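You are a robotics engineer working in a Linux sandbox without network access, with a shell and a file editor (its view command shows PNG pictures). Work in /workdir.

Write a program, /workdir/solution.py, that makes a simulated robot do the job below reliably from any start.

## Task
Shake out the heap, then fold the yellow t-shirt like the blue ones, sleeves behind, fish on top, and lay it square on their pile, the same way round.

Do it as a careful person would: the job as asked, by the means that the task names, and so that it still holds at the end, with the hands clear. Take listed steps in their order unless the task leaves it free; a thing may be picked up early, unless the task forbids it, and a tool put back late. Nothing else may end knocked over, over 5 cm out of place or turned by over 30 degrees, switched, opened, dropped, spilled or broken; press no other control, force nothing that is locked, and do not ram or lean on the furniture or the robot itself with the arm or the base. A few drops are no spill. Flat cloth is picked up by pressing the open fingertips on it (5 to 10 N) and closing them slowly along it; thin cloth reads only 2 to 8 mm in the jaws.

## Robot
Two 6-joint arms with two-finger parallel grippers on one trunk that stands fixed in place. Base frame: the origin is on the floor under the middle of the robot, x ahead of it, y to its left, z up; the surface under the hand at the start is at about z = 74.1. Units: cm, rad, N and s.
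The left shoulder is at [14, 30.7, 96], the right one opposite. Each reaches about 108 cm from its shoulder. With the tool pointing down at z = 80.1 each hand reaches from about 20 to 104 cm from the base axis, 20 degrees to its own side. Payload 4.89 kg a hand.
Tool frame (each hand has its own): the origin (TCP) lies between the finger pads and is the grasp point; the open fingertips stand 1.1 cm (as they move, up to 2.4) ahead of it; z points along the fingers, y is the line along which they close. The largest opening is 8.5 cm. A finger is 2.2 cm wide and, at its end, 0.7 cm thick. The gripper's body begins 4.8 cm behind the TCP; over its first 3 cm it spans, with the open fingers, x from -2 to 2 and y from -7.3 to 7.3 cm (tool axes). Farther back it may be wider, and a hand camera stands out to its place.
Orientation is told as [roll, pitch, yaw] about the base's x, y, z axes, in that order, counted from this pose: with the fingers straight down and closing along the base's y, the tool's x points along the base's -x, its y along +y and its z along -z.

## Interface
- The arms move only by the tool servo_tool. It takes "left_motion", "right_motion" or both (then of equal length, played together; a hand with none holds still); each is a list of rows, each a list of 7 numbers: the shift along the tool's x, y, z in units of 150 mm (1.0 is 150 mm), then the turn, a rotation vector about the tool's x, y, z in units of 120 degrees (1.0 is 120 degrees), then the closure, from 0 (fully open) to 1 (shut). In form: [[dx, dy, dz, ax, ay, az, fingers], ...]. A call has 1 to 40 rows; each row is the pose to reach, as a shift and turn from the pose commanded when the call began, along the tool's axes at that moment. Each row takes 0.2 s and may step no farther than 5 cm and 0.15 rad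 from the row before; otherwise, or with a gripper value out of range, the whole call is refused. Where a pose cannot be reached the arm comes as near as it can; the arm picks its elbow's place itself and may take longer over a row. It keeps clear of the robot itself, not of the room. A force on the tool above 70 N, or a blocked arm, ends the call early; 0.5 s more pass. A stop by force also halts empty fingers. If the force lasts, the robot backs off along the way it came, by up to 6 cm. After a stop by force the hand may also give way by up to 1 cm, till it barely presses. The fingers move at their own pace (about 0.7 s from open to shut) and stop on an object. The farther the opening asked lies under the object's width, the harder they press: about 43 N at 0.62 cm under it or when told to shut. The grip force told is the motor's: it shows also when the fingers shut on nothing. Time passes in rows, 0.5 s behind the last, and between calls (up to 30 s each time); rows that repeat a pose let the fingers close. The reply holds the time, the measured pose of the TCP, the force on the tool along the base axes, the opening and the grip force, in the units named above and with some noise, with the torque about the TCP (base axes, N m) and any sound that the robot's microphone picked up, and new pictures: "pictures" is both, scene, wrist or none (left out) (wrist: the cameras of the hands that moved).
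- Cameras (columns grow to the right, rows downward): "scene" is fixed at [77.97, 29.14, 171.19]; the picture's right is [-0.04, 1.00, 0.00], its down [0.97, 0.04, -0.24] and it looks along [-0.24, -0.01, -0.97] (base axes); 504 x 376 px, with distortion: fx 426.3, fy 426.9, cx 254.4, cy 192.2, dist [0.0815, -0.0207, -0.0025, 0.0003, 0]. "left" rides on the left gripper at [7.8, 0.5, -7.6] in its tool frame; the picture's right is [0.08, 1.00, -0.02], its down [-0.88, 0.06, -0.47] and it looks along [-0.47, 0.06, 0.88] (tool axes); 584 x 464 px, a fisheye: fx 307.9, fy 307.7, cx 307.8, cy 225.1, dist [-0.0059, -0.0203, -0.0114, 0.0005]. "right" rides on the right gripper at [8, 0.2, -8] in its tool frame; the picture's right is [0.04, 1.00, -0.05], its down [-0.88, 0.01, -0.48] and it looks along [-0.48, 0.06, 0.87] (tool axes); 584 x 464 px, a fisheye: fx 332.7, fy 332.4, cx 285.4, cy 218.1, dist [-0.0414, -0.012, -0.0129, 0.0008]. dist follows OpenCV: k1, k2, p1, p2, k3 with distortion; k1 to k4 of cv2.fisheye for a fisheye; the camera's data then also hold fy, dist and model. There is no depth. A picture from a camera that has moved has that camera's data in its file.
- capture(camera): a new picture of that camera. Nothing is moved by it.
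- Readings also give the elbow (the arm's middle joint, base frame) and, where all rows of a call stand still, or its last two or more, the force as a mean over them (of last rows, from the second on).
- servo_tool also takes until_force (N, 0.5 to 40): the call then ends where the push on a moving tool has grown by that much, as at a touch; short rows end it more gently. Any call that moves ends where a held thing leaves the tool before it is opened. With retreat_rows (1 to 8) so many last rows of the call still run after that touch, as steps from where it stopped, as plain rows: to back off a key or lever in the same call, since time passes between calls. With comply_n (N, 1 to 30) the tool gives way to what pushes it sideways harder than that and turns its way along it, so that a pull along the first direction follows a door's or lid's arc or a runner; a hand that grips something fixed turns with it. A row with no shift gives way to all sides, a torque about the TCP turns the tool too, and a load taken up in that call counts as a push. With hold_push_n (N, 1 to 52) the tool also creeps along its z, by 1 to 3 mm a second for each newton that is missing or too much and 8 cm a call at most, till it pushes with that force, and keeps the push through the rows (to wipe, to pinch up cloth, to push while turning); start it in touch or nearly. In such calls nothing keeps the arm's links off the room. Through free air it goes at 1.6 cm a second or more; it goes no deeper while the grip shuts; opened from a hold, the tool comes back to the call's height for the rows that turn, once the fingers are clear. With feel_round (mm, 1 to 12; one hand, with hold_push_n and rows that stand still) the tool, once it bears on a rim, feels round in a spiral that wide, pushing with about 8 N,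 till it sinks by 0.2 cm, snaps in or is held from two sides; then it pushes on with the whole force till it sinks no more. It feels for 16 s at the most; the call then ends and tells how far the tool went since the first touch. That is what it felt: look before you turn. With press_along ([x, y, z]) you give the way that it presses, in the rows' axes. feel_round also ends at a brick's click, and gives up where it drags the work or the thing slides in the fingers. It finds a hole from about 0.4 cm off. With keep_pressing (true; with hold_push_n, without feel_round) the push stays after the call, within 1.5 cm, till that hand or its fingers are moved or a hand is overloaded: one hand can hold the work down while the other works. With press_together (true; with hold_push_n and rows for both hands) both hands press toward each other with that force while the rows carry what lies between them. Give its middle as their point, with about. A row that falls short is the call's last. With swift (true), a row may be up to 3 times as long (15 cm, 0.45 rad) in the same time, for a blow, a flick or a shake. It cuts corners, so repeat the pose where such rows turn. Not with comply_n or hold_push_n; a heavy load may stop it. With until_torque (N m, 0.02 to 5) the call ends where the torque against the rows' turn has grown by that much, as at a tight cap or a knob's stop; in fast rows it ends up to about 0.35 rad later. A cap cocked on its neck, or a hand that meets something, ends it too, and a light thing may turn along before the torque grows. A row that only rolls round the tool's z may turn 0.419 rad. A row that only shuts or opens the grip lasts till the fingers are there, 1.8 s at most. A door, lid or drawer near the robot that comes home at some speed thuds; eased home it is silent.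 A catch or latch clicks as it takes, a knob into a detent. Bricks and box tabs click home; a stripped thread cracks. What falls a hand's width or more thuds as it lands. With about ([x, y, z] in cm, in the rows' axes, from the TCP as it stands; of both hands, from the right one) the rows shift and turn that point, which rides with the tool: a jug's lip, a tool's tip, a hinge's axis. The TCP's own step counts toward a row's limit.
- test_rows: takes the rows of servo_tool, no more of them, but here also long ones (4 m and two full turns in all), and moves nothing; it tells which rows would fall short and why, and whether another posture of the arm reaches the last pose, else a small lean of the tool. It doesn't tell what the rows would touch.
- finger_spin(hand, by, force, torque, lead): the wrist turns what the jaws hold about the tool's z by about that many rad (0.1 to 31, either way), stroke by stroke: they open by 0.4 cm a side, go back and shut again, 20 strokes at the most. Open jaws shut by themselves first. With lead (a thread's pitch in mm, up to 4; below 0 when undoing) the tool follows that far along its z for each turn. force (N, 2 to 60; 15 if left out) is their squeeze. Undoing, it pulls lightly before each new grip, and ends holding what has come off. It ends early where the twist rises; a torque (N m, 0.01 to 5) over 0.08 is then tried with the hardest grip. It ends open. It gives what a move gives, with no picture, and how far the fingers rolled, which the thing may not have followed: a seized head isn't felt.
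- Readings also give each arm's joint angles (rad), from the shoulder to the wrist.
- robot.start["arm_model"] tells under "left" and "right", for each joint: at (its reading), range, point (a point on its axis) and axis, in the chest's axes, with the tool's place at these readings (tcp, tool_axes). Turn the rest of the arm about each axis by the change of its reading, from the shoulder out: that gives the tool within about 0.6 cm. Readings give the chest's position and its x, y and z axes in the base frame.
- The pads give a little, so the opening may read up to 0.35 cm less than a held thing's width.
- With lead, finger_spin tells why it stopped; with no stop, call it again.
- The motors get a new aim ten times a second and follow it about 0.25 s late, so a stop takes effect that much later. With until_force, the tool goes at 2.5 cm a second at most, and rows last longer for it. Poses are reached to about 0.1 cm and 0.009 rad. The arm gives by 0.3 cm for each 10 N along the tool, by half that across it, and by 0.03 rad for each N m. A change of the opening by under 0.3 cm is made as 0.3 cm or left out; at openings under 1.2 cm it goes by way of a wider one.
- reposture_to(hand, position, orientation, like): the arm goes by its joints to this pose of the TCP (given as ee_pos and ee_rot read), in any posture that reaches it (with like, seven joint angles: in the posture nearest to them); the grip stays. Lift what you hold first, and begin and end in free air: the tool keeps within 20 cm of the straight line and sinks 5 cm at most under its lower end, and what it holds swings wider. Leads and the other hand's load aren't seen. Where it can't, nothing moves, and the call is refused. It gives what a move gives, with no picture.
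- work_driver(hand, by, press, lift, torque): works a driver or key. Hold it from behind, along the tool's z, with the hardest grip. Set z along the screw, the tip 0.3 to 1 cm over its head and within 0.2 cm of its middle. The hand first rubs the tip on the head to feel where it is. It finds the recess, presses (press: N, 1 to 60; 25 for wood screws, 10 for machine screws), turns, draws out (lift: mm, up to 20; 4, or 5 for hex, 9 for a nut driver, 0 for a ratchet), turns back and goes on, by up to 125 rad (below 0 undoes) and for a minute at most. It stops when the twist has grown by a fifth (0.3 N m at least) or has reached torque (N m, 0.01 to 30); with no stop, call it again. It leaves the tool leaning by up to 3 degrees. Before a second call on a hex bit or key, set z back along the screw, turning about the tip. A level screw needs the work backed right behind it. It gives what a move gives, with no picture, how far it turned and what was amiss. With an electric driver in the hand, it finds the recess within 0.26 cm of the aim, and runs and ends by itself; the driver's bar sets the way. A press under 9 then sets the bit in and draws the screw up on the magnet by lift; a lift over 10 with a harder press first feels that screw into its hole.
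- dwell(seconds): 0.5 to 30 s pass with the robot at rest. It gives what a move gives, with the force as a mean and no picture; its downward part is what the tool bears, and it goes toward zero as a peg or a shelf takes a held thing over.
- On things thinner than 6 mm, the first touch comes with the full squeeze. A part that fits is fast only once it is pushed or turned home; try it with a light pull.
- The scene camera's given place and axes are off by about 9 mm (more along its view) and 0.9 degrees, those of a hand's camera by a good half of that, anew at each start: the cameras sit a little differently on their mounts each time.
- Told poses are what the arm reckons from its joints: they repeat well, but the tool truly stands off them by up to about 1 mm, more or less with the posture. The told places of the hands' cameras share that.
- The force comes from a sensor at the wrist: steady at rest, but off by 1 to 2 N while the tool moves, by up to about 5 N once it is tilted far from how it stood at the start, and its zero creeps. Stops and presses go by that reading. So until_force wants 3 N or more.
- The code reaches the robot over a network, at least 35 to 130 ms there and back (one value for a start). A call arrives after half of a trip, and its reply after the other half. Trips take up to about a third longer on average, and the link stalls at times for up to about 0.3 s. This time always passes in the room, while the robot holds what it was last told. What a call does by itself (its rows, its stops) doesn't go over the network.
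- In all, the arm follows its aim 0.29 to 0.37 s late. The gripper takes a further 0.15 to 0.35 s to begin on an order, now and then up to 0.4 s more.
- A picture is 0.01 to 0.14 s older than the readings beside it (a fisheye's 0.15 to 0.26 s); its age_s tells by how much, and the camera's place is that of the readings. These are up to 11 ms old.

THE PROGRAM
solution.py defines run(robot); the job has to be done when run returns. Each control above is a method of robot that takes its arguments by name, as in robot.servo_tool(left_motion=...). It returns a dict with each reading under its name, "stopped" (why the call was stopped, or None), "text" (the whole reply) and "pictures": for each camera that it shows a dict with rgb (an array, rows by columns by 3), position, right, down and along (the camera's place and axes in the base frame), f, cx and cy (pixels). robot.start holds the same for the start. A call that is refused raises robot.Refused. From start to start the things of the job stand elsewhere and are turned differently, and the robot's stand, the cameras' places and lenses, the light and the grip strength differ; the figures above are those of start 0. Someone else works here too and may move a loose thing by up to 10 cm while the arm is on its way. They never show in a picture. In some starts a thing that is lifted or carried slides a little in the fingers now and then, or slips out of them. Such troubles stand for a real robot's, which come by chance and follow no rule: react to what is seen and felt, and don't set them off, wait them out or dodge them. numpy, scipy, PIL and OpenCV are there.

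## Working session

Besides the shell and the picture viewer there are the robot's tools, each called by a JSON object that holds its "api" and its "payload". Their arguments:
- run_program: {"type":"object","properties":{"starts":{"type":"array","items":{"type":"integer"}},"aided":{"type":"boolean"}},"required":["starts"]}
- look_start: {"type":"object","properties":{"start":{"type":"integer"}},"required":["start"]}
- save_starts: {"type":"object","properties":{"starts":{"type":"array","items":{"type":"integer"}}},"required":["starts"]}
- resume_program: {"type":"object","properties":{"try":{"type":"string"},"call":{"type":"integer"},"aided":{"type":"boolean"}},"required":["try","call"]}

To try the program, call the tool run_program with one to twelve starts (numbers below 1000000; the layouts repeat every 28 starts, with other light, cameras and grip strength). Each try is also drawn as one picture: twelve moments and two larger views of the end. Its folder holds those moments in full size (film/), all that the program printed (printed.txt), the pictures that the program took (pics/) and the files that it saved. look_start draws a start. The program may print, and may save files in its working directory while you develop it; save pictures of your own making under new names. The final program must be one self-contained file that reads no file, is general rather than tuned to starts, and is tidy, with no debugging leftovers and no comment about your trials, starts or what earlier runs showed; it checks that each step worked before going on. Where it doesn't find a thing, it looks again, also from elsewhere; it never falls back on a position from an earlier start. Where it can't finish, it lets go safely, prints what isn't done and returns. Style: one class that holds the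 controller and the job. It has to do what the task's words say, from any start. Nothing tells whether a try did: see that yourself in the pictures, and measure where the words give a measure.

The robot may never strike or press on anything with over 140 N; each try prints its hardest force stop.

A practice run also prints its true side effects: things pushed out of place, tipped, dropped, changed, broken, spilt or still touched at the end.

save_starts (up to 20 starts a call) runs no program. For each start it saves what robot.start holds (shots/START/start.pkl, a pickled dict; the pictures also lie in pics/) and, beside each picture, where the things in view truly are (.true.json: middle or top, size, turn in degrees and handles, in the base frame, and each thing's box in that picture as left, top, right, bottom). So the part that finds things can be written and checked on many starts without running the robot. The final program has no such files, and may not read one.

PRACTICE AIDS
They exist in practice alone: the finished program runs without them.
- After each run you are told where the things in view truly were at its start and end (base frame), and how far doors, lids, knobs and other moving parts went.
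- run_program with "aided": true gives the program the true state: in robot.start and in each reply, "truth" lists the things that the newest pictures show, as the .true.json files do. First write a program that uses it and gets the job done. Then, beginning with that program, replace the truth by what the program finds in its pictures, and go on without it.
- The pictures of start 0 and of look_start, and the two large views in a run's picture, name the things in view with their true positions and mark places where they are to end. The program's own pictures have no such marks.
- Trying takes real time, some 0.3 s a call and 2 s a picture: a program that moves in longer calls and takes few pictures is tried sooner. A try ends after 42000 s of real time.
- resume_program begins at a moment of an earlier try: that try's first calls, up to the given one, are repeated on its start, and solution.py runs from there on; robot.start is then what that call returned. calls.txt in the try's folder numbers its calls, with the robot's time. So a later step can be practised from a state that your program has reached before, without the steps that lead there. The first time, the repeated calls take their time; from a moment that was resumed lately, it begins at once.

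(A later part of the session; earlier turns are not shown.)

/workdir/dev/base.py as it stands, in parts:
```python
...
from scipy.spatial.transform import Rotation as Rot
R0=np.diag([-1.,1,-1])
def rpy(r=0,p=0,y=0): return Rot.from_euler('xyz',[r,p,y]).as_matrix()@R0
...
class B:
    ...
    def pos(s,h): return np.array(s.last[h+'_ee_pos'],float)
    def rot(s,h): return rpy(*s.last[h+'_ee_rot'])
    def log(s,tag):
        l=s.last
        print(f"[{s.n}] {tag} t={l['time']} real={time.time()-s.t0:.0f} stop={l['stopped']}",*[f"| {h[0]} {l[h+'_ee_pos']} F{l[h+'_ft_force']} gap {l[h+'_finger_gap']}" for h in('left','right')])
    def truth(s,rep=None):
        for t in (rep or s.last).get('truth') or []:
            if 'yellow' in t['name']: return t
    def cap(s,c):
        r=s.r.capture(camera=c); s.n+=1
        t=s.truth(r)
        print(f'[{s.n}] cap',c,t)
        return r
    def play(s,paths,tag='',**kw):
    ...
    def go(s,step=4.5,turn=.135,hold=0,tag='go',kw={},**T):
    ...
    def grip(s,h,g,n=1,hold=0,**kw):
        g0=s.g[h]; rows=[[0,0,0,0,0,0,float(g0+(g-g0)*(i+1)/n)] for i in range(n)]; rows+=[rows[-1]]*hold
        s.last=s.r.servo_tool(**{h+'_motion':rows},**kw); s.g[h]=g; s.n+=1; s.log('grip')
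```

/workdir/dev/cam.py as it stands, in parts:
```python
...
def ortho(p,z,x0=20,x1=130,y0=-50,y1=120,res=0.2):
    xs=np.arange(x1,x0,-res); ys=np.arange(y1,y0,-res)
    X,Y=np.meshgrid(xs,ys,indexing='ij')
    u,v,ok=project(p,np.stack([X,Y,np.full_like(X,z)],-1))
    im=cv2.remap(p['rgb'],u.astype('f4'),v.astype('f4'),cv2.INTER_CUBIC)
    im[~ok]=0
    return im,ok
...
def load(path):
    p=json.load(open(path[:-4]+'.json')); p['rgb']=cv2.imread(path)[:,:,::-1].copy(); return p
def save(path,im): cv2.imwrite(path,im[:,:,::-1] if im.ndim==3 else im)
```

View /workdir/v/a.png

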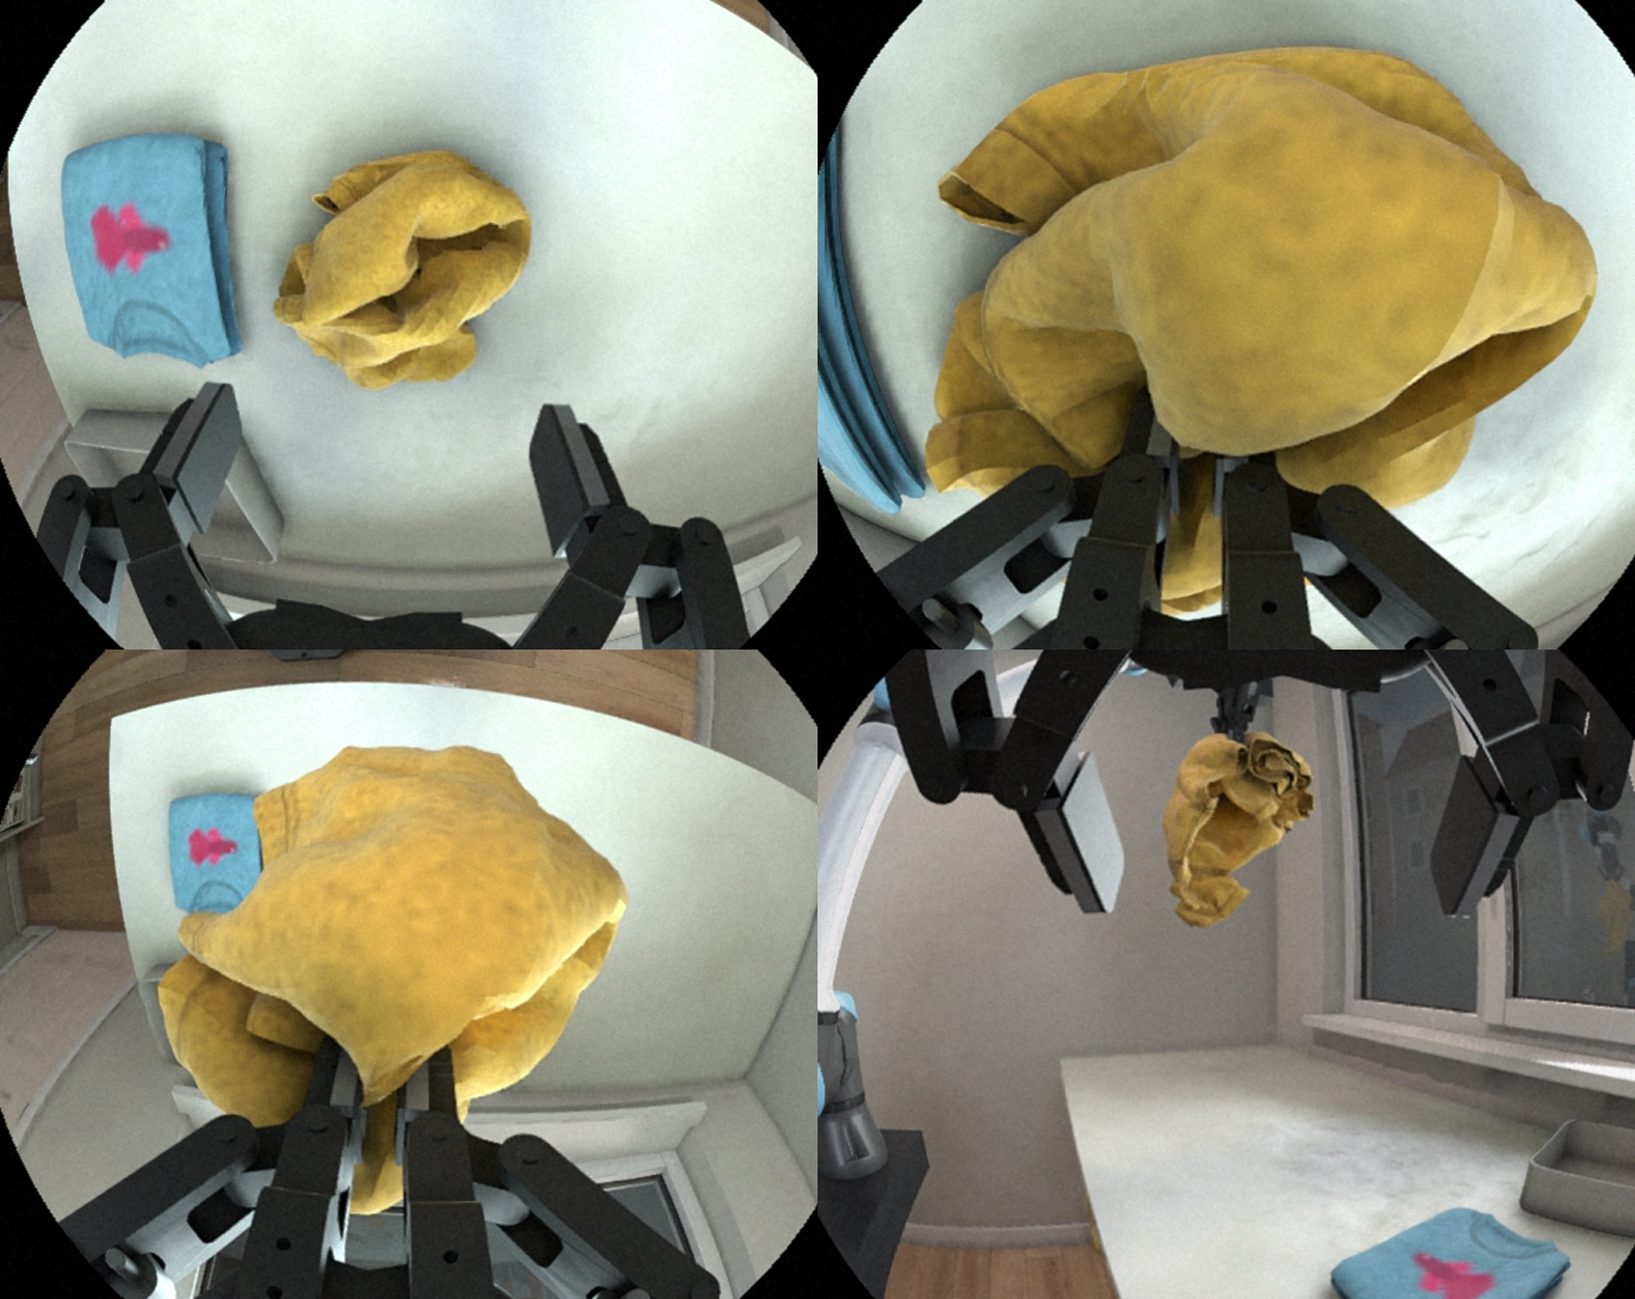

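```bash
cd /workdir; cat >> dev/base.py <<'E'
def tip(gap): return 2.4-5.715*(1-np.sqrt(1-(gap/11.43-0.103)**2))
class Arm:
    J=[0,1,3,4,5,6]
    def __init__(s,m,chest):
        s.at=np.array(m['at'])[s.J]; s.rng=np.array(m['range'])[s.J]; s.pt=np.array(m['point'])[s.J]+chest
        s.ax=np.array(m['axis'])[s.J]; s.ax/=np.linalg.norm(s.ax,axis=1)[:,None]
        s.tcp=np.array(m['tcp'])+chest; s.R=np.array(m['tool_axes']).T
    def fk(s,q):
        R=np.eye(3); t=np.zeros(3); P=[];A=[]
        for i in range(6):
            P.append(R@s.pt[i]+t); A.append(R@s.ax[i])
            r=cv2.Rodrigues(s.ax[i]*(q[i]-s.at[i]))[0]
            t=t+R@(s.pt[i]-r@s.pt[i]); R=R@r
        return R@s.tcp+t,R@s.R,np.array(P),np.array(A)
    def ik(s,p,R,q=None):
        q=(s.at if q is None else q).copy()
        for _ in range(80):
            p1,R1,P,A=s.fk(q)
            e=np.r_[np.asarray(p)-p1,30*Rot.from_matrix(R@R1.T).as_rotvec()]
            if np.linalg.norm(e)<.02: break
            J=np.vstack([np.cross(A,p1-P).T,30*A.T])
            d=np.linalg.solve(J.T@J+4*np.eye(6),J.T@e); d*=min(1,.3/np.abs(d).max())
            q=np.clip(q+d,s.rng[:,0],s.rng[:,1])
        return q,np.linalg.norm(e)
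E
cat > dev/reach.py <<'E'
import sys; sys.path.insert(0,'dev')
from base import *
d=pickle.load(open('shots/0/start.pkl','rb'))
a=Arm(d['arm_model']['right'],np.array([0,0,96.]))
for z in [76.5,90,110,125,140,150]:
  out=[]
  for tilt in [0,15,30,45,60,75,90]:
    ok=[];q=None
    for r in np.arange(50,116,1.):
        az=0.8;p=[6+r*np.cos(az),-42+r*np.sin(az),z]
        q,e=a.ik(p,rpy(0,-np.radians(tilt),az-.05),q)
        if e<.1 and q[2]>.25: ok.append(r)
    out.append((tilt,int(min(ok)),int(max(ok))) if ok else (tilt,None))
  print(z,out)
E
python3 dev/reach.py
cat > dev/e2.py <<'E'
def run(robot):
    b=B(robot); t=b.truth(); c=np.array(t['centre'])
    zt=[x for x in robot.start['truth'] if 'blue' in x['name']]; zt=max(x['centre'][2] for x in zt)-3.15
    # touch bare table
    b.go(left=[([c[0]-8,c[1]+25,zt+15],rpy(),.53),([c[0]-8,c[1]+25,zt+4],)])
    b.go(left=([c[0]-8,c[1]+25,zt+1],),step=.1,kw=dict(until_force=5))
    print('zt',zt,'touch',b.pos('left')[2]-tip(4))
    oc=np.array(t['own_corners']); k=np.argmax(np.linalg.norm(oc[:,:2]-c[:2],axis=1)); p=oc[k]; print('corner',k,p)
    d=(c-p)[:2]; d/=np.linalg.norm(d); g=p[:2]+1.5*d
    yaw=np.arctan2(d[1],d[0]); yaw=(yaw+np.pi/2)%np.pi-np.pi/2
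    b.go(left=[([c[0]-8,c[1]+25,zt+18],),([*g,zt+16],rpy(0,0,yaw))],kw=dict(pictures='wrist'))
    z=zt+tip(4)
    b.go(left=[([*g,z+3],),([*g,z+1],),([*g,z+.3],),([*g,z],)],tag='down')
    b.go(left=[([*g,z+.03*i],None,.53+.47*i/5) for i in range(1,6)]+[([*g,z+.18],),([*g,z+.2],)],tag='close',kw=dict(pictures='wrist'))
    H=np.array([62,c[1]+15,zt+66]); RH=rpy(0,-1.0,0.2)
    b.go(left=[([*g,zt+15],),(H,RH)],right=[([50,-10,110],),([48,H[1]-42,110],rpy(0,-.9,1.2))],tag='lift')
    b.cap('right')
    P=[(H+[0,0,dz],RH,1) for dz in [-14,-14,0,0,-14,-14,0,0,-14,0,-14,0,0]]
    b.play({'left':P},'shake',swift=True)
    b.cap('right')
    b.go(left=[([62,c[1]+8,zt+50],rpy(0,-.6,0.3)),([62,c[1]+60,zt+4],rpy(0,0,.5))],tag='lay')
    b.go(left=[([62,c[1]+60,zt+4.2],None,.3),([62,c[1]+60,zt+4.4],),([62,c[1]+60,zt+4.6],),([62,c[1]+60,zt+15],),([66,c[1]+35,zt+40],rpy(0,.45,0),0)],tag='look')
    b.cap('left')
E
cat dev/base.py dev/e2.py > solution.py
```

```text
76.5 [(0, 50, 91), (15, 50, 97), (30, 50, 102), (45, 50, 105), (60, 50, 106), (75, 57, 104), (90, 66, 100)]
90 [(0, 50, 90), (15, 50, 96), (30, 50, 102), (45, 50, 106), (60, 50, 108), (75, 50, 107), (90, 61, 104)]
110 [(0, 50, 82), (15, 50, 90), (30, 50, 97), (45, 50, 102), (60, 50, 106), (75, 50, 107), (90, 50, 106)]
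125 [(0, 50, 72), (15, 50, 81), (30, 50, 89), (45, 50, 96), (60, 50, 101), (75, 50, 103), (90, 50, 104)]
140 [(0, 50, 55), (15, 50, 66), (30, 50, 76), (45, 50, 85), (60, 50, 92), (75, 50, 97), (90, 50, 98)]
150 [(0, None), (15, None), (30, 50, 63), (45, 50, 75), (60, 50, 84), (75, 50, 90), (90, 50, 93)]
```

{"api": "run_program", "payload": {"starts": [0,2,3,4], "aided": true}}

```text
start 0: the program ran to its end; ended at 35 s after 12 calls; force stops 0; side effects: none; picture: runs/005_start0/film.png
truly, at the start (base frame, cm): yellow t-shirt middle [72.0, 29.4, 76.9], its own corners (two of the hem, then the upper outer ends) [[82.2, 30.1, 74.3], [78.3, 23.7, 74.3], [75.3, 19.5, 75.5], [69.3, 35.0, 74.2]], the middle of its top edge [68.4, 25.2, 76.1], 21% lying open; folded blue t-shirt middle [71.6, 5.4, 77.2], turned -90.0 degrees; folded blue t-shirt middle [72.6, 5.6, 75.1], turned -93.0 degrees
truly, at the end (base frame, cm): yellow t-shirt middle [60.1, 74.1, 75.7], its own corners (two of the hem, then the upper outer ends) [[72.4, 78.9, 74.3], [67.0, 87.1, 76.5], [63.4, 90.6, 76.9], [58.6, 60.5, 74.2]], the middle of its top edge [64.9, 66.0, 75.6], 33% lying open; folded blue t-shirt middle [71.6, 5.4, 77.2], turned -90.0 degrees; folded blue t-shirt middle [72.6, 5.6, 75.1], turned -93.0 degrees
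[1] go t=2.5 real=1 stop=None | l [63.98, 54.33, 78.08] F[-0.7, 0.2, 0.2] gap 4.0 | r [55.95, -3.08, 107.61] F[-0.2, -0.4, -0.8] gap 8.51
[2] go t=7.0 real=4 stop=stopped in row 20 (left hand): the force on the tool changed by as much as was asked; the commanded pose now lies on the row's line, as far along as the tool got | l [64.05, 54.41, 76.39] F[-0.6, 0.6, 1.1] gap 4.0 | r [55.95, -3.08, 107.61] F[-0.2, -0.1, -0.5] gap 8.51
zt 74.05 touch 74.16701281475164
corner 2 [75.3 19.5 75.5]
[3] go t=10.4 real=7 stop=None | l [74.81, 20.85, 89.98] F[-0.5, 0.6, -0.2] gap 4.0 | r [55.94, -3.1, 107.62] F[-0.6, 0.1, -0.4] gap 8.51
[4] down t=12.3 real=21 stop=None | l [75.07, 21.05, 76.83] F[0.4, 2.2, 11.2] gap 4.06 | r [55.93, -3.08, 107.62] F[0.2, -0.4, -0.6] gap 8.51
[5] close t=19.6 real=204 stop=None | l [75.06, 20.91, 76.98] F[5.2, 0.6, 22.0] gap 0.8 | r [55.91, -3.08, 107.63] F[0.0, -0.5, -0.7] gap 8.51
[6] lift t=23.7 real=275 stop=None | l [62.85, 44.58, 139.2] F[3.2, 2.2, 2.0] gap 0.67 | r [48.03, 2.41, 109.98] F[-3.3, -0.8, 0.1] gap 8.51
[7] cap right {'name': 'yellow t-shirt', 'centre': [65.1, 45.3, 121.1], 'corners': [[57.2, 43.5, 117.6], [59.3, 39.5, 115.3], [74.4, 47.6, 125.3], [70.7, 52.5, 120.2]], 'top_z': 140.2, 'own_corners': [[74.4, 47.6, 125.3], [69.8, 44.4, 133.8], [65.1, 44.9, 139.7], [63.8, 49.1, 98.8]], 'lies_open': 0.11, 'neck': [71.6, 44.8, 115.6]}
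[8] shake t=27.0 real=328 stop=None | l [62.04, 44.41, 140.02] F[3.3, 2.6, 1.8] gap 0.67 | r [48.03, 2.42, 109.99] F[-2.5, -1.1, 0.0] gap 8.51
[9] cap right {'name': 'yellow t-shirt', 'centre': [64.0, 44.8, 121.6], 'corners': [[56.1, 43.1, 118.4], [57.2, 39.6, 115.1], [74.1, 46.2, 126.1], [70.6, 50.7, 120.4]], 'top_z': 141.1, 'own_corners': [[74.1, 46.2, 126.1], [68.7, 43.6, 134.7], [64.3, 44.8, 140.6], [62.8, 49.0, 98.2]], 'lies_open': 0.11, 'neck': [70.3, 43.8, 115.9]}
[10] lay t=31.8 real=384 stop=None | l [62.07, 89.5, 78.21] F[0.3, -0.2, 1.0] gap 0.67 | r [48.01, 2.38, 110.0] F[-3.1, -1.0, -0.1] gap 8.51
[11] look t=35.3 real=399 stop=None | l [66.07, 64.32, 113.86] F[-0.6, -0.3, -0.5] gap 8.51 | r [48.03, 2.4, 109.99] F[-2.7, -0.3, -0.3] gap 8.51
[12] cap left {'name': 'yellow t-shirt', 'centre': [60.1, 74.1, 75.7], 'corners': [[53.0, 60.1, 77.2], [59.9, 54.5, 76.0], [71.6, 80.9, 75.1], [61.5, 91.9, 76.4]], 'top_z': 78.6, 'own_corners': [[72.4, 78.9, 74.3], [67.0, 87.1, 76.5], [63.4, 90.6, 76.9], [58.6, 60.5, 74.2]], 'lies_open': 0.33, 'neck': [64.9, 66.0, 75.6]}

start 2: the program ran to its end; ended at 32 s after 12 calls; force stops 0; side effects: none; picture: runs/005_start2/film.png
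truly, at the start (base frame, cm): yellow t-shirt middle [75.1, 14.9, 77.4], its own corners (two of the hem, then the upper outer ends) [[68.4, 16.4, 74.2], [73.9, 15.2, 74.2], [75.9, 5.2, 74.1], [71.1, 24.2, 74.6]], the middle of its top edge [83.9, 12.5, 74.2], 20% lying open; folded blue t-shirt middle [62.3, -20.4, 77.1], turned -114.0 degrees; folded blue t-shirt middle [63.2, -20.8, 75.0], turned -116.0 degrees
truly, at the end (base frame, cm): yellow t-shirt middle [65.1, 59.3, 75.6], its own corners (two of the hem, then the upper outer ends) [[56.2, 49.8, 74.4], [64.9, 38.0, 74.5], [65.4, 44.2, 74.1], [59.6, 72.9, 75.1]], the middle of its top edge [63.4, 60.6, 74.2], 34% lying open; folded blue t-shirt middle [62.3, -20.4, 77.1], turned -114.0 degrees; folded blue t-shirt middle [63.2, -20.8, 75.0], turned -116.0 degrees
] go t=2.3 real=1 stop=None | l [67.1, 39.83, 77.98] F[-0.5, -0.5, 1.2] gap 3.99 | r [55.59, -7.18, 109.32] F[0.3, 0.4, 0.6] gap 8.53
[2] go t=7.0 real=4 stop=stopped in row 20 (left hand): the force on the tool changed by as much as was asked; the commanded pose now lies on the row's line, as far along as the tool got | l [67.14, 39.83, 76.28] F[-1.5, -0.4, 1.0] gap 3.99 | r [55.6, -7.17, 109.31] F[0.2, 0.2, -0.1] gap 8.53
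zt 73.94999999999999 touch 74.05701281475164
corner 3 [71.1 24.2 74.6]
[3] go t=10.3 real=7 stop=None | l [71.66, 22.81, 89.95] F[-0.9, 0.6, 0.3] gap 3.99 | r [55.6, -7.17, 109.31] F[-0.2, 0.2, 0.3] gap 8.53
[4] down t=12.3 real=25 stop=None | l [71.87, 22.85, 76.75] F[-1.6, 0.5, 13.9] gap 4.07 | r [55.57, -7.18, 109.33] F[0.1, 0.0, 0.4] gap 8.53
[5] close t=15.8 real=121 stop=None | l [71.82, 22.76, 76.91] F[-1.7, -1.0, 24.5] gap 0.57 | r [55.54, -7.23, 109.34] F[0.1, -0.3, 0.4] gap 8.53
[6] lift t=19.7 real=207 stop=None | l [62.57, 29.78, 138.98] F[-0.7, -0.8, 2.0] gap 0.53 | r [48.08, -12.06, 109.96] F[-2.1, -0.4, -1.1] gap 8.53
[7] cap right {'name': 'yellow t-shirt', 'centre': [67.8, 30.8, 123.1], 'corners': [[60.4, 27.3, 113.5], [65.4, 22.3, 112.7], [76.7, 34.7, 112.4], [67.5, 38.5, 117.8]], 'top_z': 140.4, 'own_corners': [[61.2, 27.9, 113.3], [69.5, 29.3, 102.1], [69.4, 32.0, 106.0], [64.3, 30.9, 134.5]], 'lies_open': 0.1, 'neck': [66.5, 31.3, 123.4]}
[8] shake t=23.2 real=271 stop=None | l [61.98, 29.93, 139.97] F[-0.4, 0.1, 2.3] gap 0.53 | r [48.07, -12.05, 109.96] F[-1.1, -0.1, -1.2] gap 8.53
[9] cap right {'name': 'yellow t-shirt', 'centre': [67.0, 30.7, 123.5], 'corners': [[60.2, 30.6, 108.3], [64.2, 22.5, 113.9], [76.2, 29.4, 112.5], [66.1, 38.3, 118.0]], 'top_z': 141.3, 'own_corners': [[61.5, 26.9, 114.0], [65.9, 29.1, 102.4], [68.3, 31.1, 105.9], [63.5, 31.1, 135.2]], 'lies_open': 0.1, 'neck': [65.1, 31.9, 123.9]}
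[10] lay t=28.1 real=346 stop=None | l [61.91, 74.86, 77.99] F[-0.7, -0.8, 1.7] gap 0.53 | r [48.07, -12.08, 109.96] F[-1.1, -0.3, -1.4] gap 8.53
[11] look t=31.6 real=367 stop=None | l [65.83, 49.71, 113.83] F[-0.5, -0.3, -0.9] gap 8.53 | r [48.08, -12.07, 109.96] F[-1.4, -0.1, -1.1] gap 8.53
[12] cap left {'name': 'yellow t-shirt', 'centre': [65.1, 59.3, 75.6], 'corners': [[60.7, 75.5, 74.9], [56.4, 45.6, 74.8], [69.4, 41.1, 74.1], [66.9, 75.1, 75.8]], 'top_z': 78.5, 'own_corners': [[56.2, 49.8, 74.4], [64.9, 38.0, 74.5], [65.4, 44.2, 74.1], [59.6, 72.9, 75.1]], 'lies_open': 0.34, 'neck': [63.4, 60.6, 74.2]}

start 3: the program ran to its end; ended at 31 s after 12 calls; force stops 0; side effects: none; picture: runs/005_start3/film.png
truly, at the start (base frame, cm): yellow t-shirt middle [69.4, 39.6, 76.4], its own corners (two of the hem, then the upper outer ends) [[68.0, 45.5, 73.4], [69.7, 40.3, 73.4], [69.1, 35.5, 73.3], [62.9, 46.1, 73.3]], the middle of its top edge [70.2, 32.4, 74.3], 21% lying open; folded blue t-shirt middle [63.0, 10.6, 76.3], turned -108.0 degrees; folded blue t-shirt middle [63.9, 11.2, 74.2], turned -111.0 degrees
truly, at the end (base frame, cm): yellow t-shirt middle [64.1, 87.4, 75.1], its own corners (two of the hem, then the upper outer ends) [[50.4, 89.4, 74.4], [64.0, 78.5, 73.6], [68.9, 68.2, 73.7], [56.1, 100.9, 74.1]], the middle of its top edge [68.2, 81.6, 77.2], 41% lying open; folded blue t-shirt middle [63.0, 10.6, 76.3], turned -108.0 degrees; folded blue t-shirt middle [63.9, 11.2, 74.2], turned -111.0 degrees
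[1] go t=2.8 real=2 stop=None | l [61.35, 64.65, 77.16] F[0.3, -0.2, -0.1] gap 4.02 | r [56.02, 1.52, 108.37] F[0.6, -0.1, -0.5] gap 8.5
[2] go t=7.5 real=4 stop=stopped in row 20 (left hand): the force on the tool changed by as much as was asked; the commanded pose now lies on the row's line, as far along as the tool got | l [61.33, 64.59, 75.43] F[0.0, -0.2, 0.9] gap 4.02 | r [56.02, 1.51, 108.38] F[0.6, -0.1, -0.8] gap 8.5
zt 73.14999999999999 touch 73.20701281475165
corner 3 [62.9 46.1 73.3]
[3] go t=10.4 real=7 stop=None | l [63.97, 44.98, 89.07] F[0.4, 0.2, 0.3] gap 4.02 | r [56.01, 1.49, 108.38] F[0.1, 0.0, -0.3] gap 8.5
[4] down t=12.3 real=22 stop=None | l [64.07, 45.08, 75.91] F[-1.4, 0.2, 12.1] gap 4.1 | r [55.99, 1.49, 108.39] F[0.3, 0.0, 0.1] gap 8.5
[5] close t=15.4 real=98 stop=None | l [63.99, 44.96, 76.04] F[-0.6, -2.5, 24.4] gap 0.86 | r [55.97, 1.47, 108.41] F[0.2, 0.1, -0.1] gap 8.5
[6] lift t=19.2 real=188 stop=None | l [62.51, 54.15, 138.28] F[2.7, 0.7, 0.9] gap 0.66 | r [48.03, 12.61, 109.98] F[-1.5, -0.4, 0.2] gap 8.5
[7] cap right {'name': 'yellow t-shirt', 'centre': [67.2, 54.6, 124.4], 'corners': [[59.3, 56.6, 135.1], [62.6, 48.7, 123.9], [77.4, 53.0, 114.7], [65.1, 65.6, 115.4]], 'top_z': 140.3, 'own_corners': [[61.1, 49.9, 121.5], [68.7, 61.2, 109.5], [70.2, 53.1, 107.6], [61.1, 55.6, 132.5]], 'lies_open': 0.14, 'neck': [67.8, 49.3, 121.0]}
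[8] shake t=22.6 real=260 stop=None | l [61.99, 54.6, 139.2] F[3.0, 1.1, 0.8] gap 0.66 | r [48.05, 12.66, 109.98] F[-1.1, -0.1, 0.4] gap 8.5
[9] cap right {'name': 'yellow t-shirt', 'centre': [65.6, 54.8, 124.5], 'corners': [[58.4, 60.4, 119.2], [66.6, 47.4, 118.4], [74.1, 50.3, 113.5], [66.0, 65.1, 111.1]], 'top_z': 141.0, 'own_corners': [[60.9, 53.0, 121.4], [66.7, 62.9, 108.9], [67.6, 53.2, 106.5], [60.4, 56.4, 133.3]], 'lies_open': 0.13, 'neck': [64.3, 49.9, 121.4]}
[10] lay t=27.6 real=358 stop=None | l [62.04, 99.39, 76.98] F[0.3, -0.8, 0.8] gap 0.66 | r [48.04, 12.64, 109.99] F[-1.3, -0.3, 0.1] gap 8.5
[11] look t=31.1 real=385 stop=None | l [65.94, 74.56, 113.16] F[-1.3, 0.5, -0.5] gap 8.5 | r [48.06, 12.63, 109.98] F[-1.8, 0.1, -0.2] gap 8.5
[12] cap left {'name': 'yellow t-shirt', 'centre': [64.1, 87.4, 75.1], 'corners': [[48.4, 87.0, 75.5], [67.8, 67.4, 74.5], [77.7, 75.1, 74.2], [58.4, 104.1, 75.7]], 'top_z': 79.3, 'own_corners': [[50.4, 89.4, 74.4], [64.0, 78.5, 73.6], [68.9, 68.2, 73.7], [56.1, 100.9, 74.1]], 'lies_open': 0.41, 'neck': [68.2, 81.6, 77.2]}

start 4: the program ran to its end; ended at 39 s after 12 calls; force stops 0; side effects: none; picture: runs/005_start4/film.png
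truly, at the start (base frame, cm): yellow t-shirt middle [70.5, 37.9, 77.6], its own corners (two of the hem, then the upper outer ends) [[63.8, 34.7, 74.7], [69.4, 33.3, 74.7], [74.8, 28.7, 74.6], [63.2, 44.4, 75.1]], the middle of its top edge [79.9, 37.6, 74.7], 19% lying open; folded blue t-shirt middle [70.6, -1.6, 77.7], turned -88.0 degrees; folded blue t-shirt middle [71.6, -1.4, 75.5], turned -91.0 degrees
truly, at the end (base frame, cm): yellow t-shirt middle [58.5, 81.5, 75.9], its own corners (two of the hem, then the upper outer ends) [[61.2, 64.6, 76.9], [63.1, 82.6, 75.2], [63.5, 98.7, 76.4], [55.3, 61.2, 75.3]], the middle of its top edge [64.2, 76.5, 76.6], 37% lying open; folded blue t-shirt middle [70.6, -1.6, 77.7], turned -88.0 degrees; folded blue t-shirt middle [71.6, -1.4, 75.5], turned -91.0 degrees
[1] go t=2.5 real=1 stop=None | l [62.48, 62.93, 78.55] F[-0.2, 0.1, 0.4] gap 3.96 | r [55.97, 2.98, 103.56] F[-0.3, -0.1, 0.1] gap 8.52
[2] go t=7.5 real=4 stop=stopped in row 22 (left hand): the force on the tool changed by as much as was asked; the commanded pose now lies on the row's line, as far along as the tool got | l [62.5, 62.88, 76.82] F[0.2, 0.1, 0.8] gap 4.0 | r [55.96, 2.97, 103.56] F[-0.7, 0.2, 0.0] gap 8.52
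zt 74.55 touch 74.59701281475164
corner 2 [74.8 28.7 74.6]
[3] go t=11.8 real=7 stop=None | l [74.15, 30.14, 90.53] F[0.0, 1.1, 0.3] gap 3.96 | r [55.96, 2.96, 103.56] F[-1.2, -0.3, -0.4] gap 8.52
[4] down t=13.8 real=21 stop=None | l [74.33, 30.19, 77.22] F[0.2, 0.9, 9.4] gap 4.04 | r [55.94, 2.95, 103.57] F[-1.2, -0.4, 0.0] gap 8.52
[5] close t=22.1 real=195 stop=None | l [74.37, 30.1, 77.38] F[2.9, 2.4, 18.5] gap 0.81 | r [55.92, 2.94, 103.58] F[-1.4, -0.5, -0.4] gap 8.52
[6] lift t=26.4 real=273 stop=None | l [62.55, 53.62, 139.52] F[2.3, -1.5, -0.1] gap 0.4 | r [48.03, 10.98, 109.99] F[-0.1, -1.2, -1.2] gap 8.52
[7] cap right {'name': 'yellow t-shirt', 'centre': [62.5, 54.7, 119.9], 'corners': [[52.9, 59.4, 104.1], [58.4, 47.9, 118.5], [69.7, 53.0, 137.7], [66.0, 59.4, 113.9]], 'top_z': 140.6, 'own_corners': [[60.1, 52.1, 104.8], [65.2, 51.3, 122.9], [65.0, 54.1, 139.3], [59.4, 59.5, 97.6]], 'lies_open': 0.11, 'neck': [65.3, 48.7, 115.7]}
[8] shake t=30.8 real=334 stop=None | l [62.05, 52.81, 140.54] F[2.3, -1.5, -0.3] gap 0.4 | r [48.03, 10.96, 109.99] F[0.3, -1.2, -0.9] gap 8.52
[9] cap right {'name': 'yellow t-shirt', 'centre': [62.0, 53.5, 120.5], 'corners': [[52.7, 53.1, 108.9], [65.4, 45.5, 121.1], [68.9, 53.6, 137.5], [52.5, 56.6, 104.1]], 'top_z': 141.6, 'own_corners': [[62.5, 49.3, 104.6], [64.3, 50.9, 123.2], [64.5, 53.3, 140.4], [58.5, 56.7, 97.5]], 'lies_open': 0.1, 'neck': [65.1, 48.3, 116.3]}
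[10] lay t=35.6 real=391 stop=None | l [61.81, 98.13, 78.74] F[0.2, -0.8, 0.4] gap 0.4 | r [48.03, 10.97, 109.99] F[0.3, -1.5, -1.4] gap 8.52
[11] look t=39.1 real=409 stop=None | l [66.17, 72.84, 114.48] F[0.2, 1.0, 0.4] gap 8.52 | r [48.04, 10.89, 110.0] F[0.0, -1.4, -1.7] gap 8.52
[12] cap left {'name': 'yellow t-shirt', 'centre': [58.5, 81.5, 75.9], 'corners': [[47.5, 66.6, 74.8], [54.8, 59.9, 75.5], [66.6, 97.7, 75.4], [62.3, 99.9, 75.2]], 'top_z': 79.1, 'own_corners': [[61.2, 64.6, 76.9], [63.1, 82.6, 75.2], [63.5, 98.7, 76.4], [55.3, 61.2, 75.3]], 'lies_open': 0.37, 'neck': [64.2, 76.5, 76.6]}
```

```bash
cd /workdir; ls runs/005_start0/pics/*.png; cat > dev/m.py <<'E'
import sys,glob; sys.path.insert(0,'dev')
from cam import *
rows=[]
for s in [0,2,3,4]:
    f=sorted(glob.glob(f'runs/005_start{s}/pics/*.png'))[3:]
    a=load(f[1])['rgb'][64:,92:492]; b=cv2.resize(load(f[3])['rgb'][::-1,::-1][20:320,160:460],(400,400),interpolation=cv2.INTER_CUBIC)
    p=load(f[4]); y=p['position'][1]+10
    c,_=ortho(p,75,x0=35,x1=95,y0=y-30,y1=y+30,res=.15)
    rows.append(np.vstack([a,b,c[:400,:400]]))
save('v/a.png',np.hstack(rows))
E
python3 dev/m.py
```

```text
runs/005_start0/pics/000_left.png
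runs/005_start0/pics/000_right.png
runs/005_start0/pics/000_scene.png
runs/005_start0/pics/004_left.png
runs/005_start0/pics/007_left.png
runs/005_start0/pics/010_right.png
runs/005_start0/pics/013_right.png
runs/005_start0/pics/017_left.png
```

View /workdir/v/a.png

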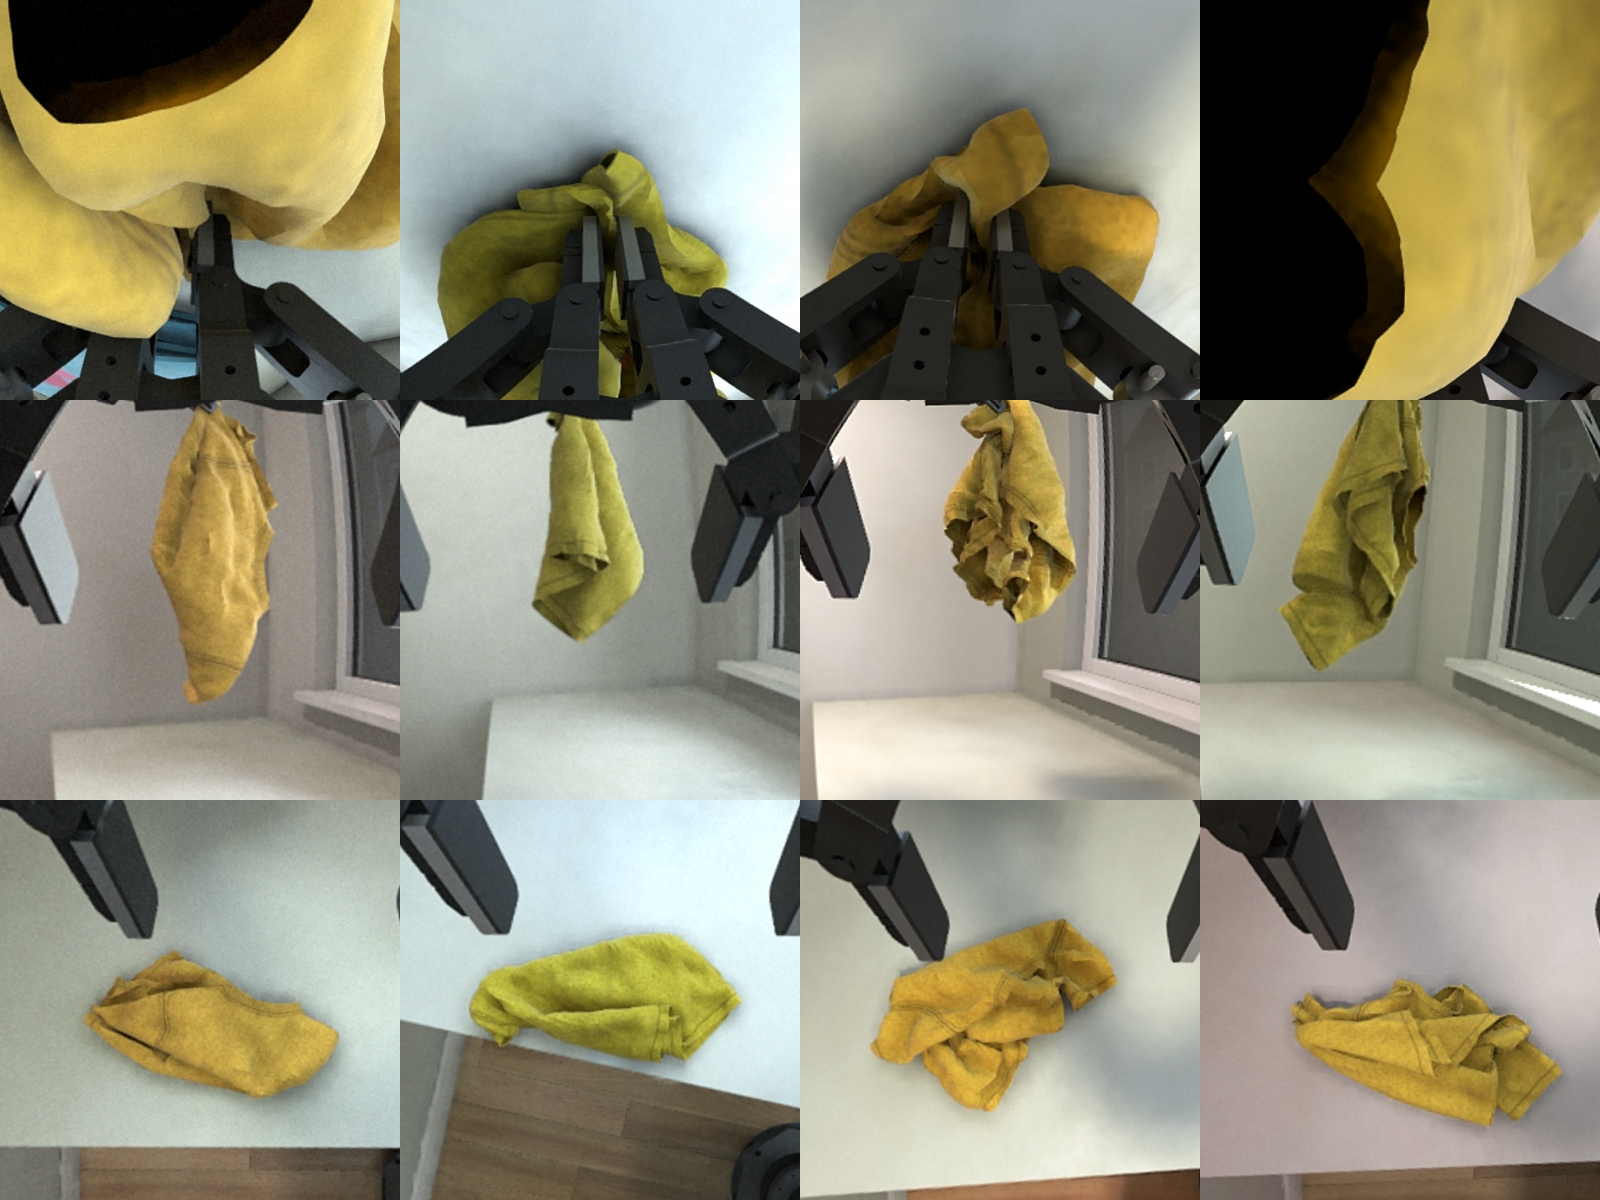

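```bash
cd /workdir; python3 - <<'E'
s=open('dev/base.py').read()
s=s.replace("R0=np.diag","_f=None\ndef note(*a):\n    global _f\n    _f=_f or open('log.txt','w')\n    print(*a,file=_f,flush=True)\nR0=np.diag").replace("print(f\"[","note(f\"[").replace("print(f'[{s.n}] cap',c,t)","note(f'[{s.n}] cap',c,t and (t['own_corners'],t['neck'],t['lies_open']))")
open('dev/base.py','w').write(s)
E
cat > dev/e3.py <<'E'
def tl(tilt,az): return rpy(0,-np.radians(tilt),np.radians(az))
def dr(az): return np.array([np.cos(np.radians(az)),np.sin(np.radians(az)),0])
Z=np.array([0,0,1.])
def run(robot):
    b=B(robot); t=b.truth(); c=np.array(t['centre'])
    zt=[x for x in robot.start['truth'] if 'blue' in x['name']]; pile=max(zt,key=lambda x:x['centre'][2]); zt=pile['centre'][2]-3.1
    W=np.array([66,20,zt])
    b.go(left=([c[0],c[1],zt+16],rpy(),.35),right=(W-dr(70)*36+Z*30,tl(70,70),0))
    b.go(left=([c[0],c[1],zt+5.8],),tag='down',step=3)
    b.grip('left',1)
    b.go(left=[([c[0],c[1],zt+35],),(W+Z*58,tl(30,-20))],tag='lift')
    b.cap('right')
    b.go(right=(W-dr(25)*30+Z*30,tl(70,25)))
    t=b.truth(b.cap('right')); oc=np.array(t['own_corners'])
    k=int(np.argmin(oc[:,2]-[0,0,5,5])); p=oc[k]+Z*1.5; note('take',k,p)
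    def az_for(p,cen,lo,hi):
        a=np.degrees(np.arctan2(cen[1]-p[1],cen[0]-p[0])); m=(lo+hi)/2
        return float(np.clip((a-m+180)%360-180+m,lo,hi))
    az=az_for(p,t['centre'],20,80)
    b.go(right=[(p-dr(az)*12,tl(75,az),.2),(p,)],tag='reach')
    b.grip('right',1,pictures='wrist')
    if b.last['right_finger_gap']<.05: note('missed'); return
    b.go(right=(W-dr(60)*8+Z*48,tl(50,55)),left=(W+dr(60)*8+Z*48,),tag='level')
    b.grip('left',0)
    b.go(right=[(W-dr(60)*8+Z*58,),(W+Z*68,tl(58,50))],left=[(W+[0,25,50],),(W-dr(-55)*34+Z*28,tl(65,-55))],tag='swap')
    b.cap('left')
    b.go(left=(W-dr(-15)*24+Z*28,tl(55,-15)))
    t=b.truth(b.cap('left')); oc=np.array(t['own_corners'])
    p=oc[k^1]+Z*1.2; az=az_for(p,t['centre'],-60,15); note('take',k^1,p,az)
    b.go(left=[(p-dr(az)*12,tl(68,az),.4),(p,)],tag='reach')
    b.grip('left',1,pictures='wrist')
    if b.last['left_finger_gap']<.05: note('missed'); return
    y0=pile['centre'][1]+20; w=36 if k>1 else 24
    b.go(left=[(W+[0,w*.8,50],tl(40,-40)),([72,y0+w,zt+50],tl(30,-60))],right=[(W+Z*60,),([72,y0,zt+50],tl(55,60))],tag='spread')
    b.go(left=([72,y0+w+20,zt+50],),step=.5,tag='stretch',kw=dict(until_force=4,pictures='both'))
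    note('width',np.linalg.norm(b.pos('left')-b.pos('right')),b.truth())
    pl,pr,rl,rr=b.pos('left')-[0,1,0],b.pos('right'),b.rot('left'),b.rot('right')
    D=[np.array([dx,0,0]) for dx in [-12,-24,-24,-12,0,0,-12,-24,-24,-12,0,0]]
    b.play({'left':[(pl+d,rl,1) for d in D],'right':[(pr+d,rr,1) for d in D]},'shake',swift=True)
    b.go(left=[(pl+[3,0,-15],),([50,pl[1],zt+4],)],right=[(pr+[3,0,-15],),([50,pr[1],zt+5],tl(25,60))],tag='lay')
    b.go(left=[(b.pos('left')+Z*.3*i,None,.4) for i in range(1,6)]+[(b.pos('left')+[0,5,12],),([68,y0+22,zt+42],rpy(0,.45,0),0)],right=[(b.pos('right')+Z*.3*i,None,.4) for i in range(1,6)]+[(b.pos('right')+[0,-5,12],),([50,-20,zt+30],tl(0,40),0)],tag='away')
    b.cap('left'); b.cap('scene')
    b.go(right=([70,-25,zt+40],tl(100,60))); b.cap('right')
E
cat dev/base.py dev/e3.py > solution.py
```

```text
(no output)
```

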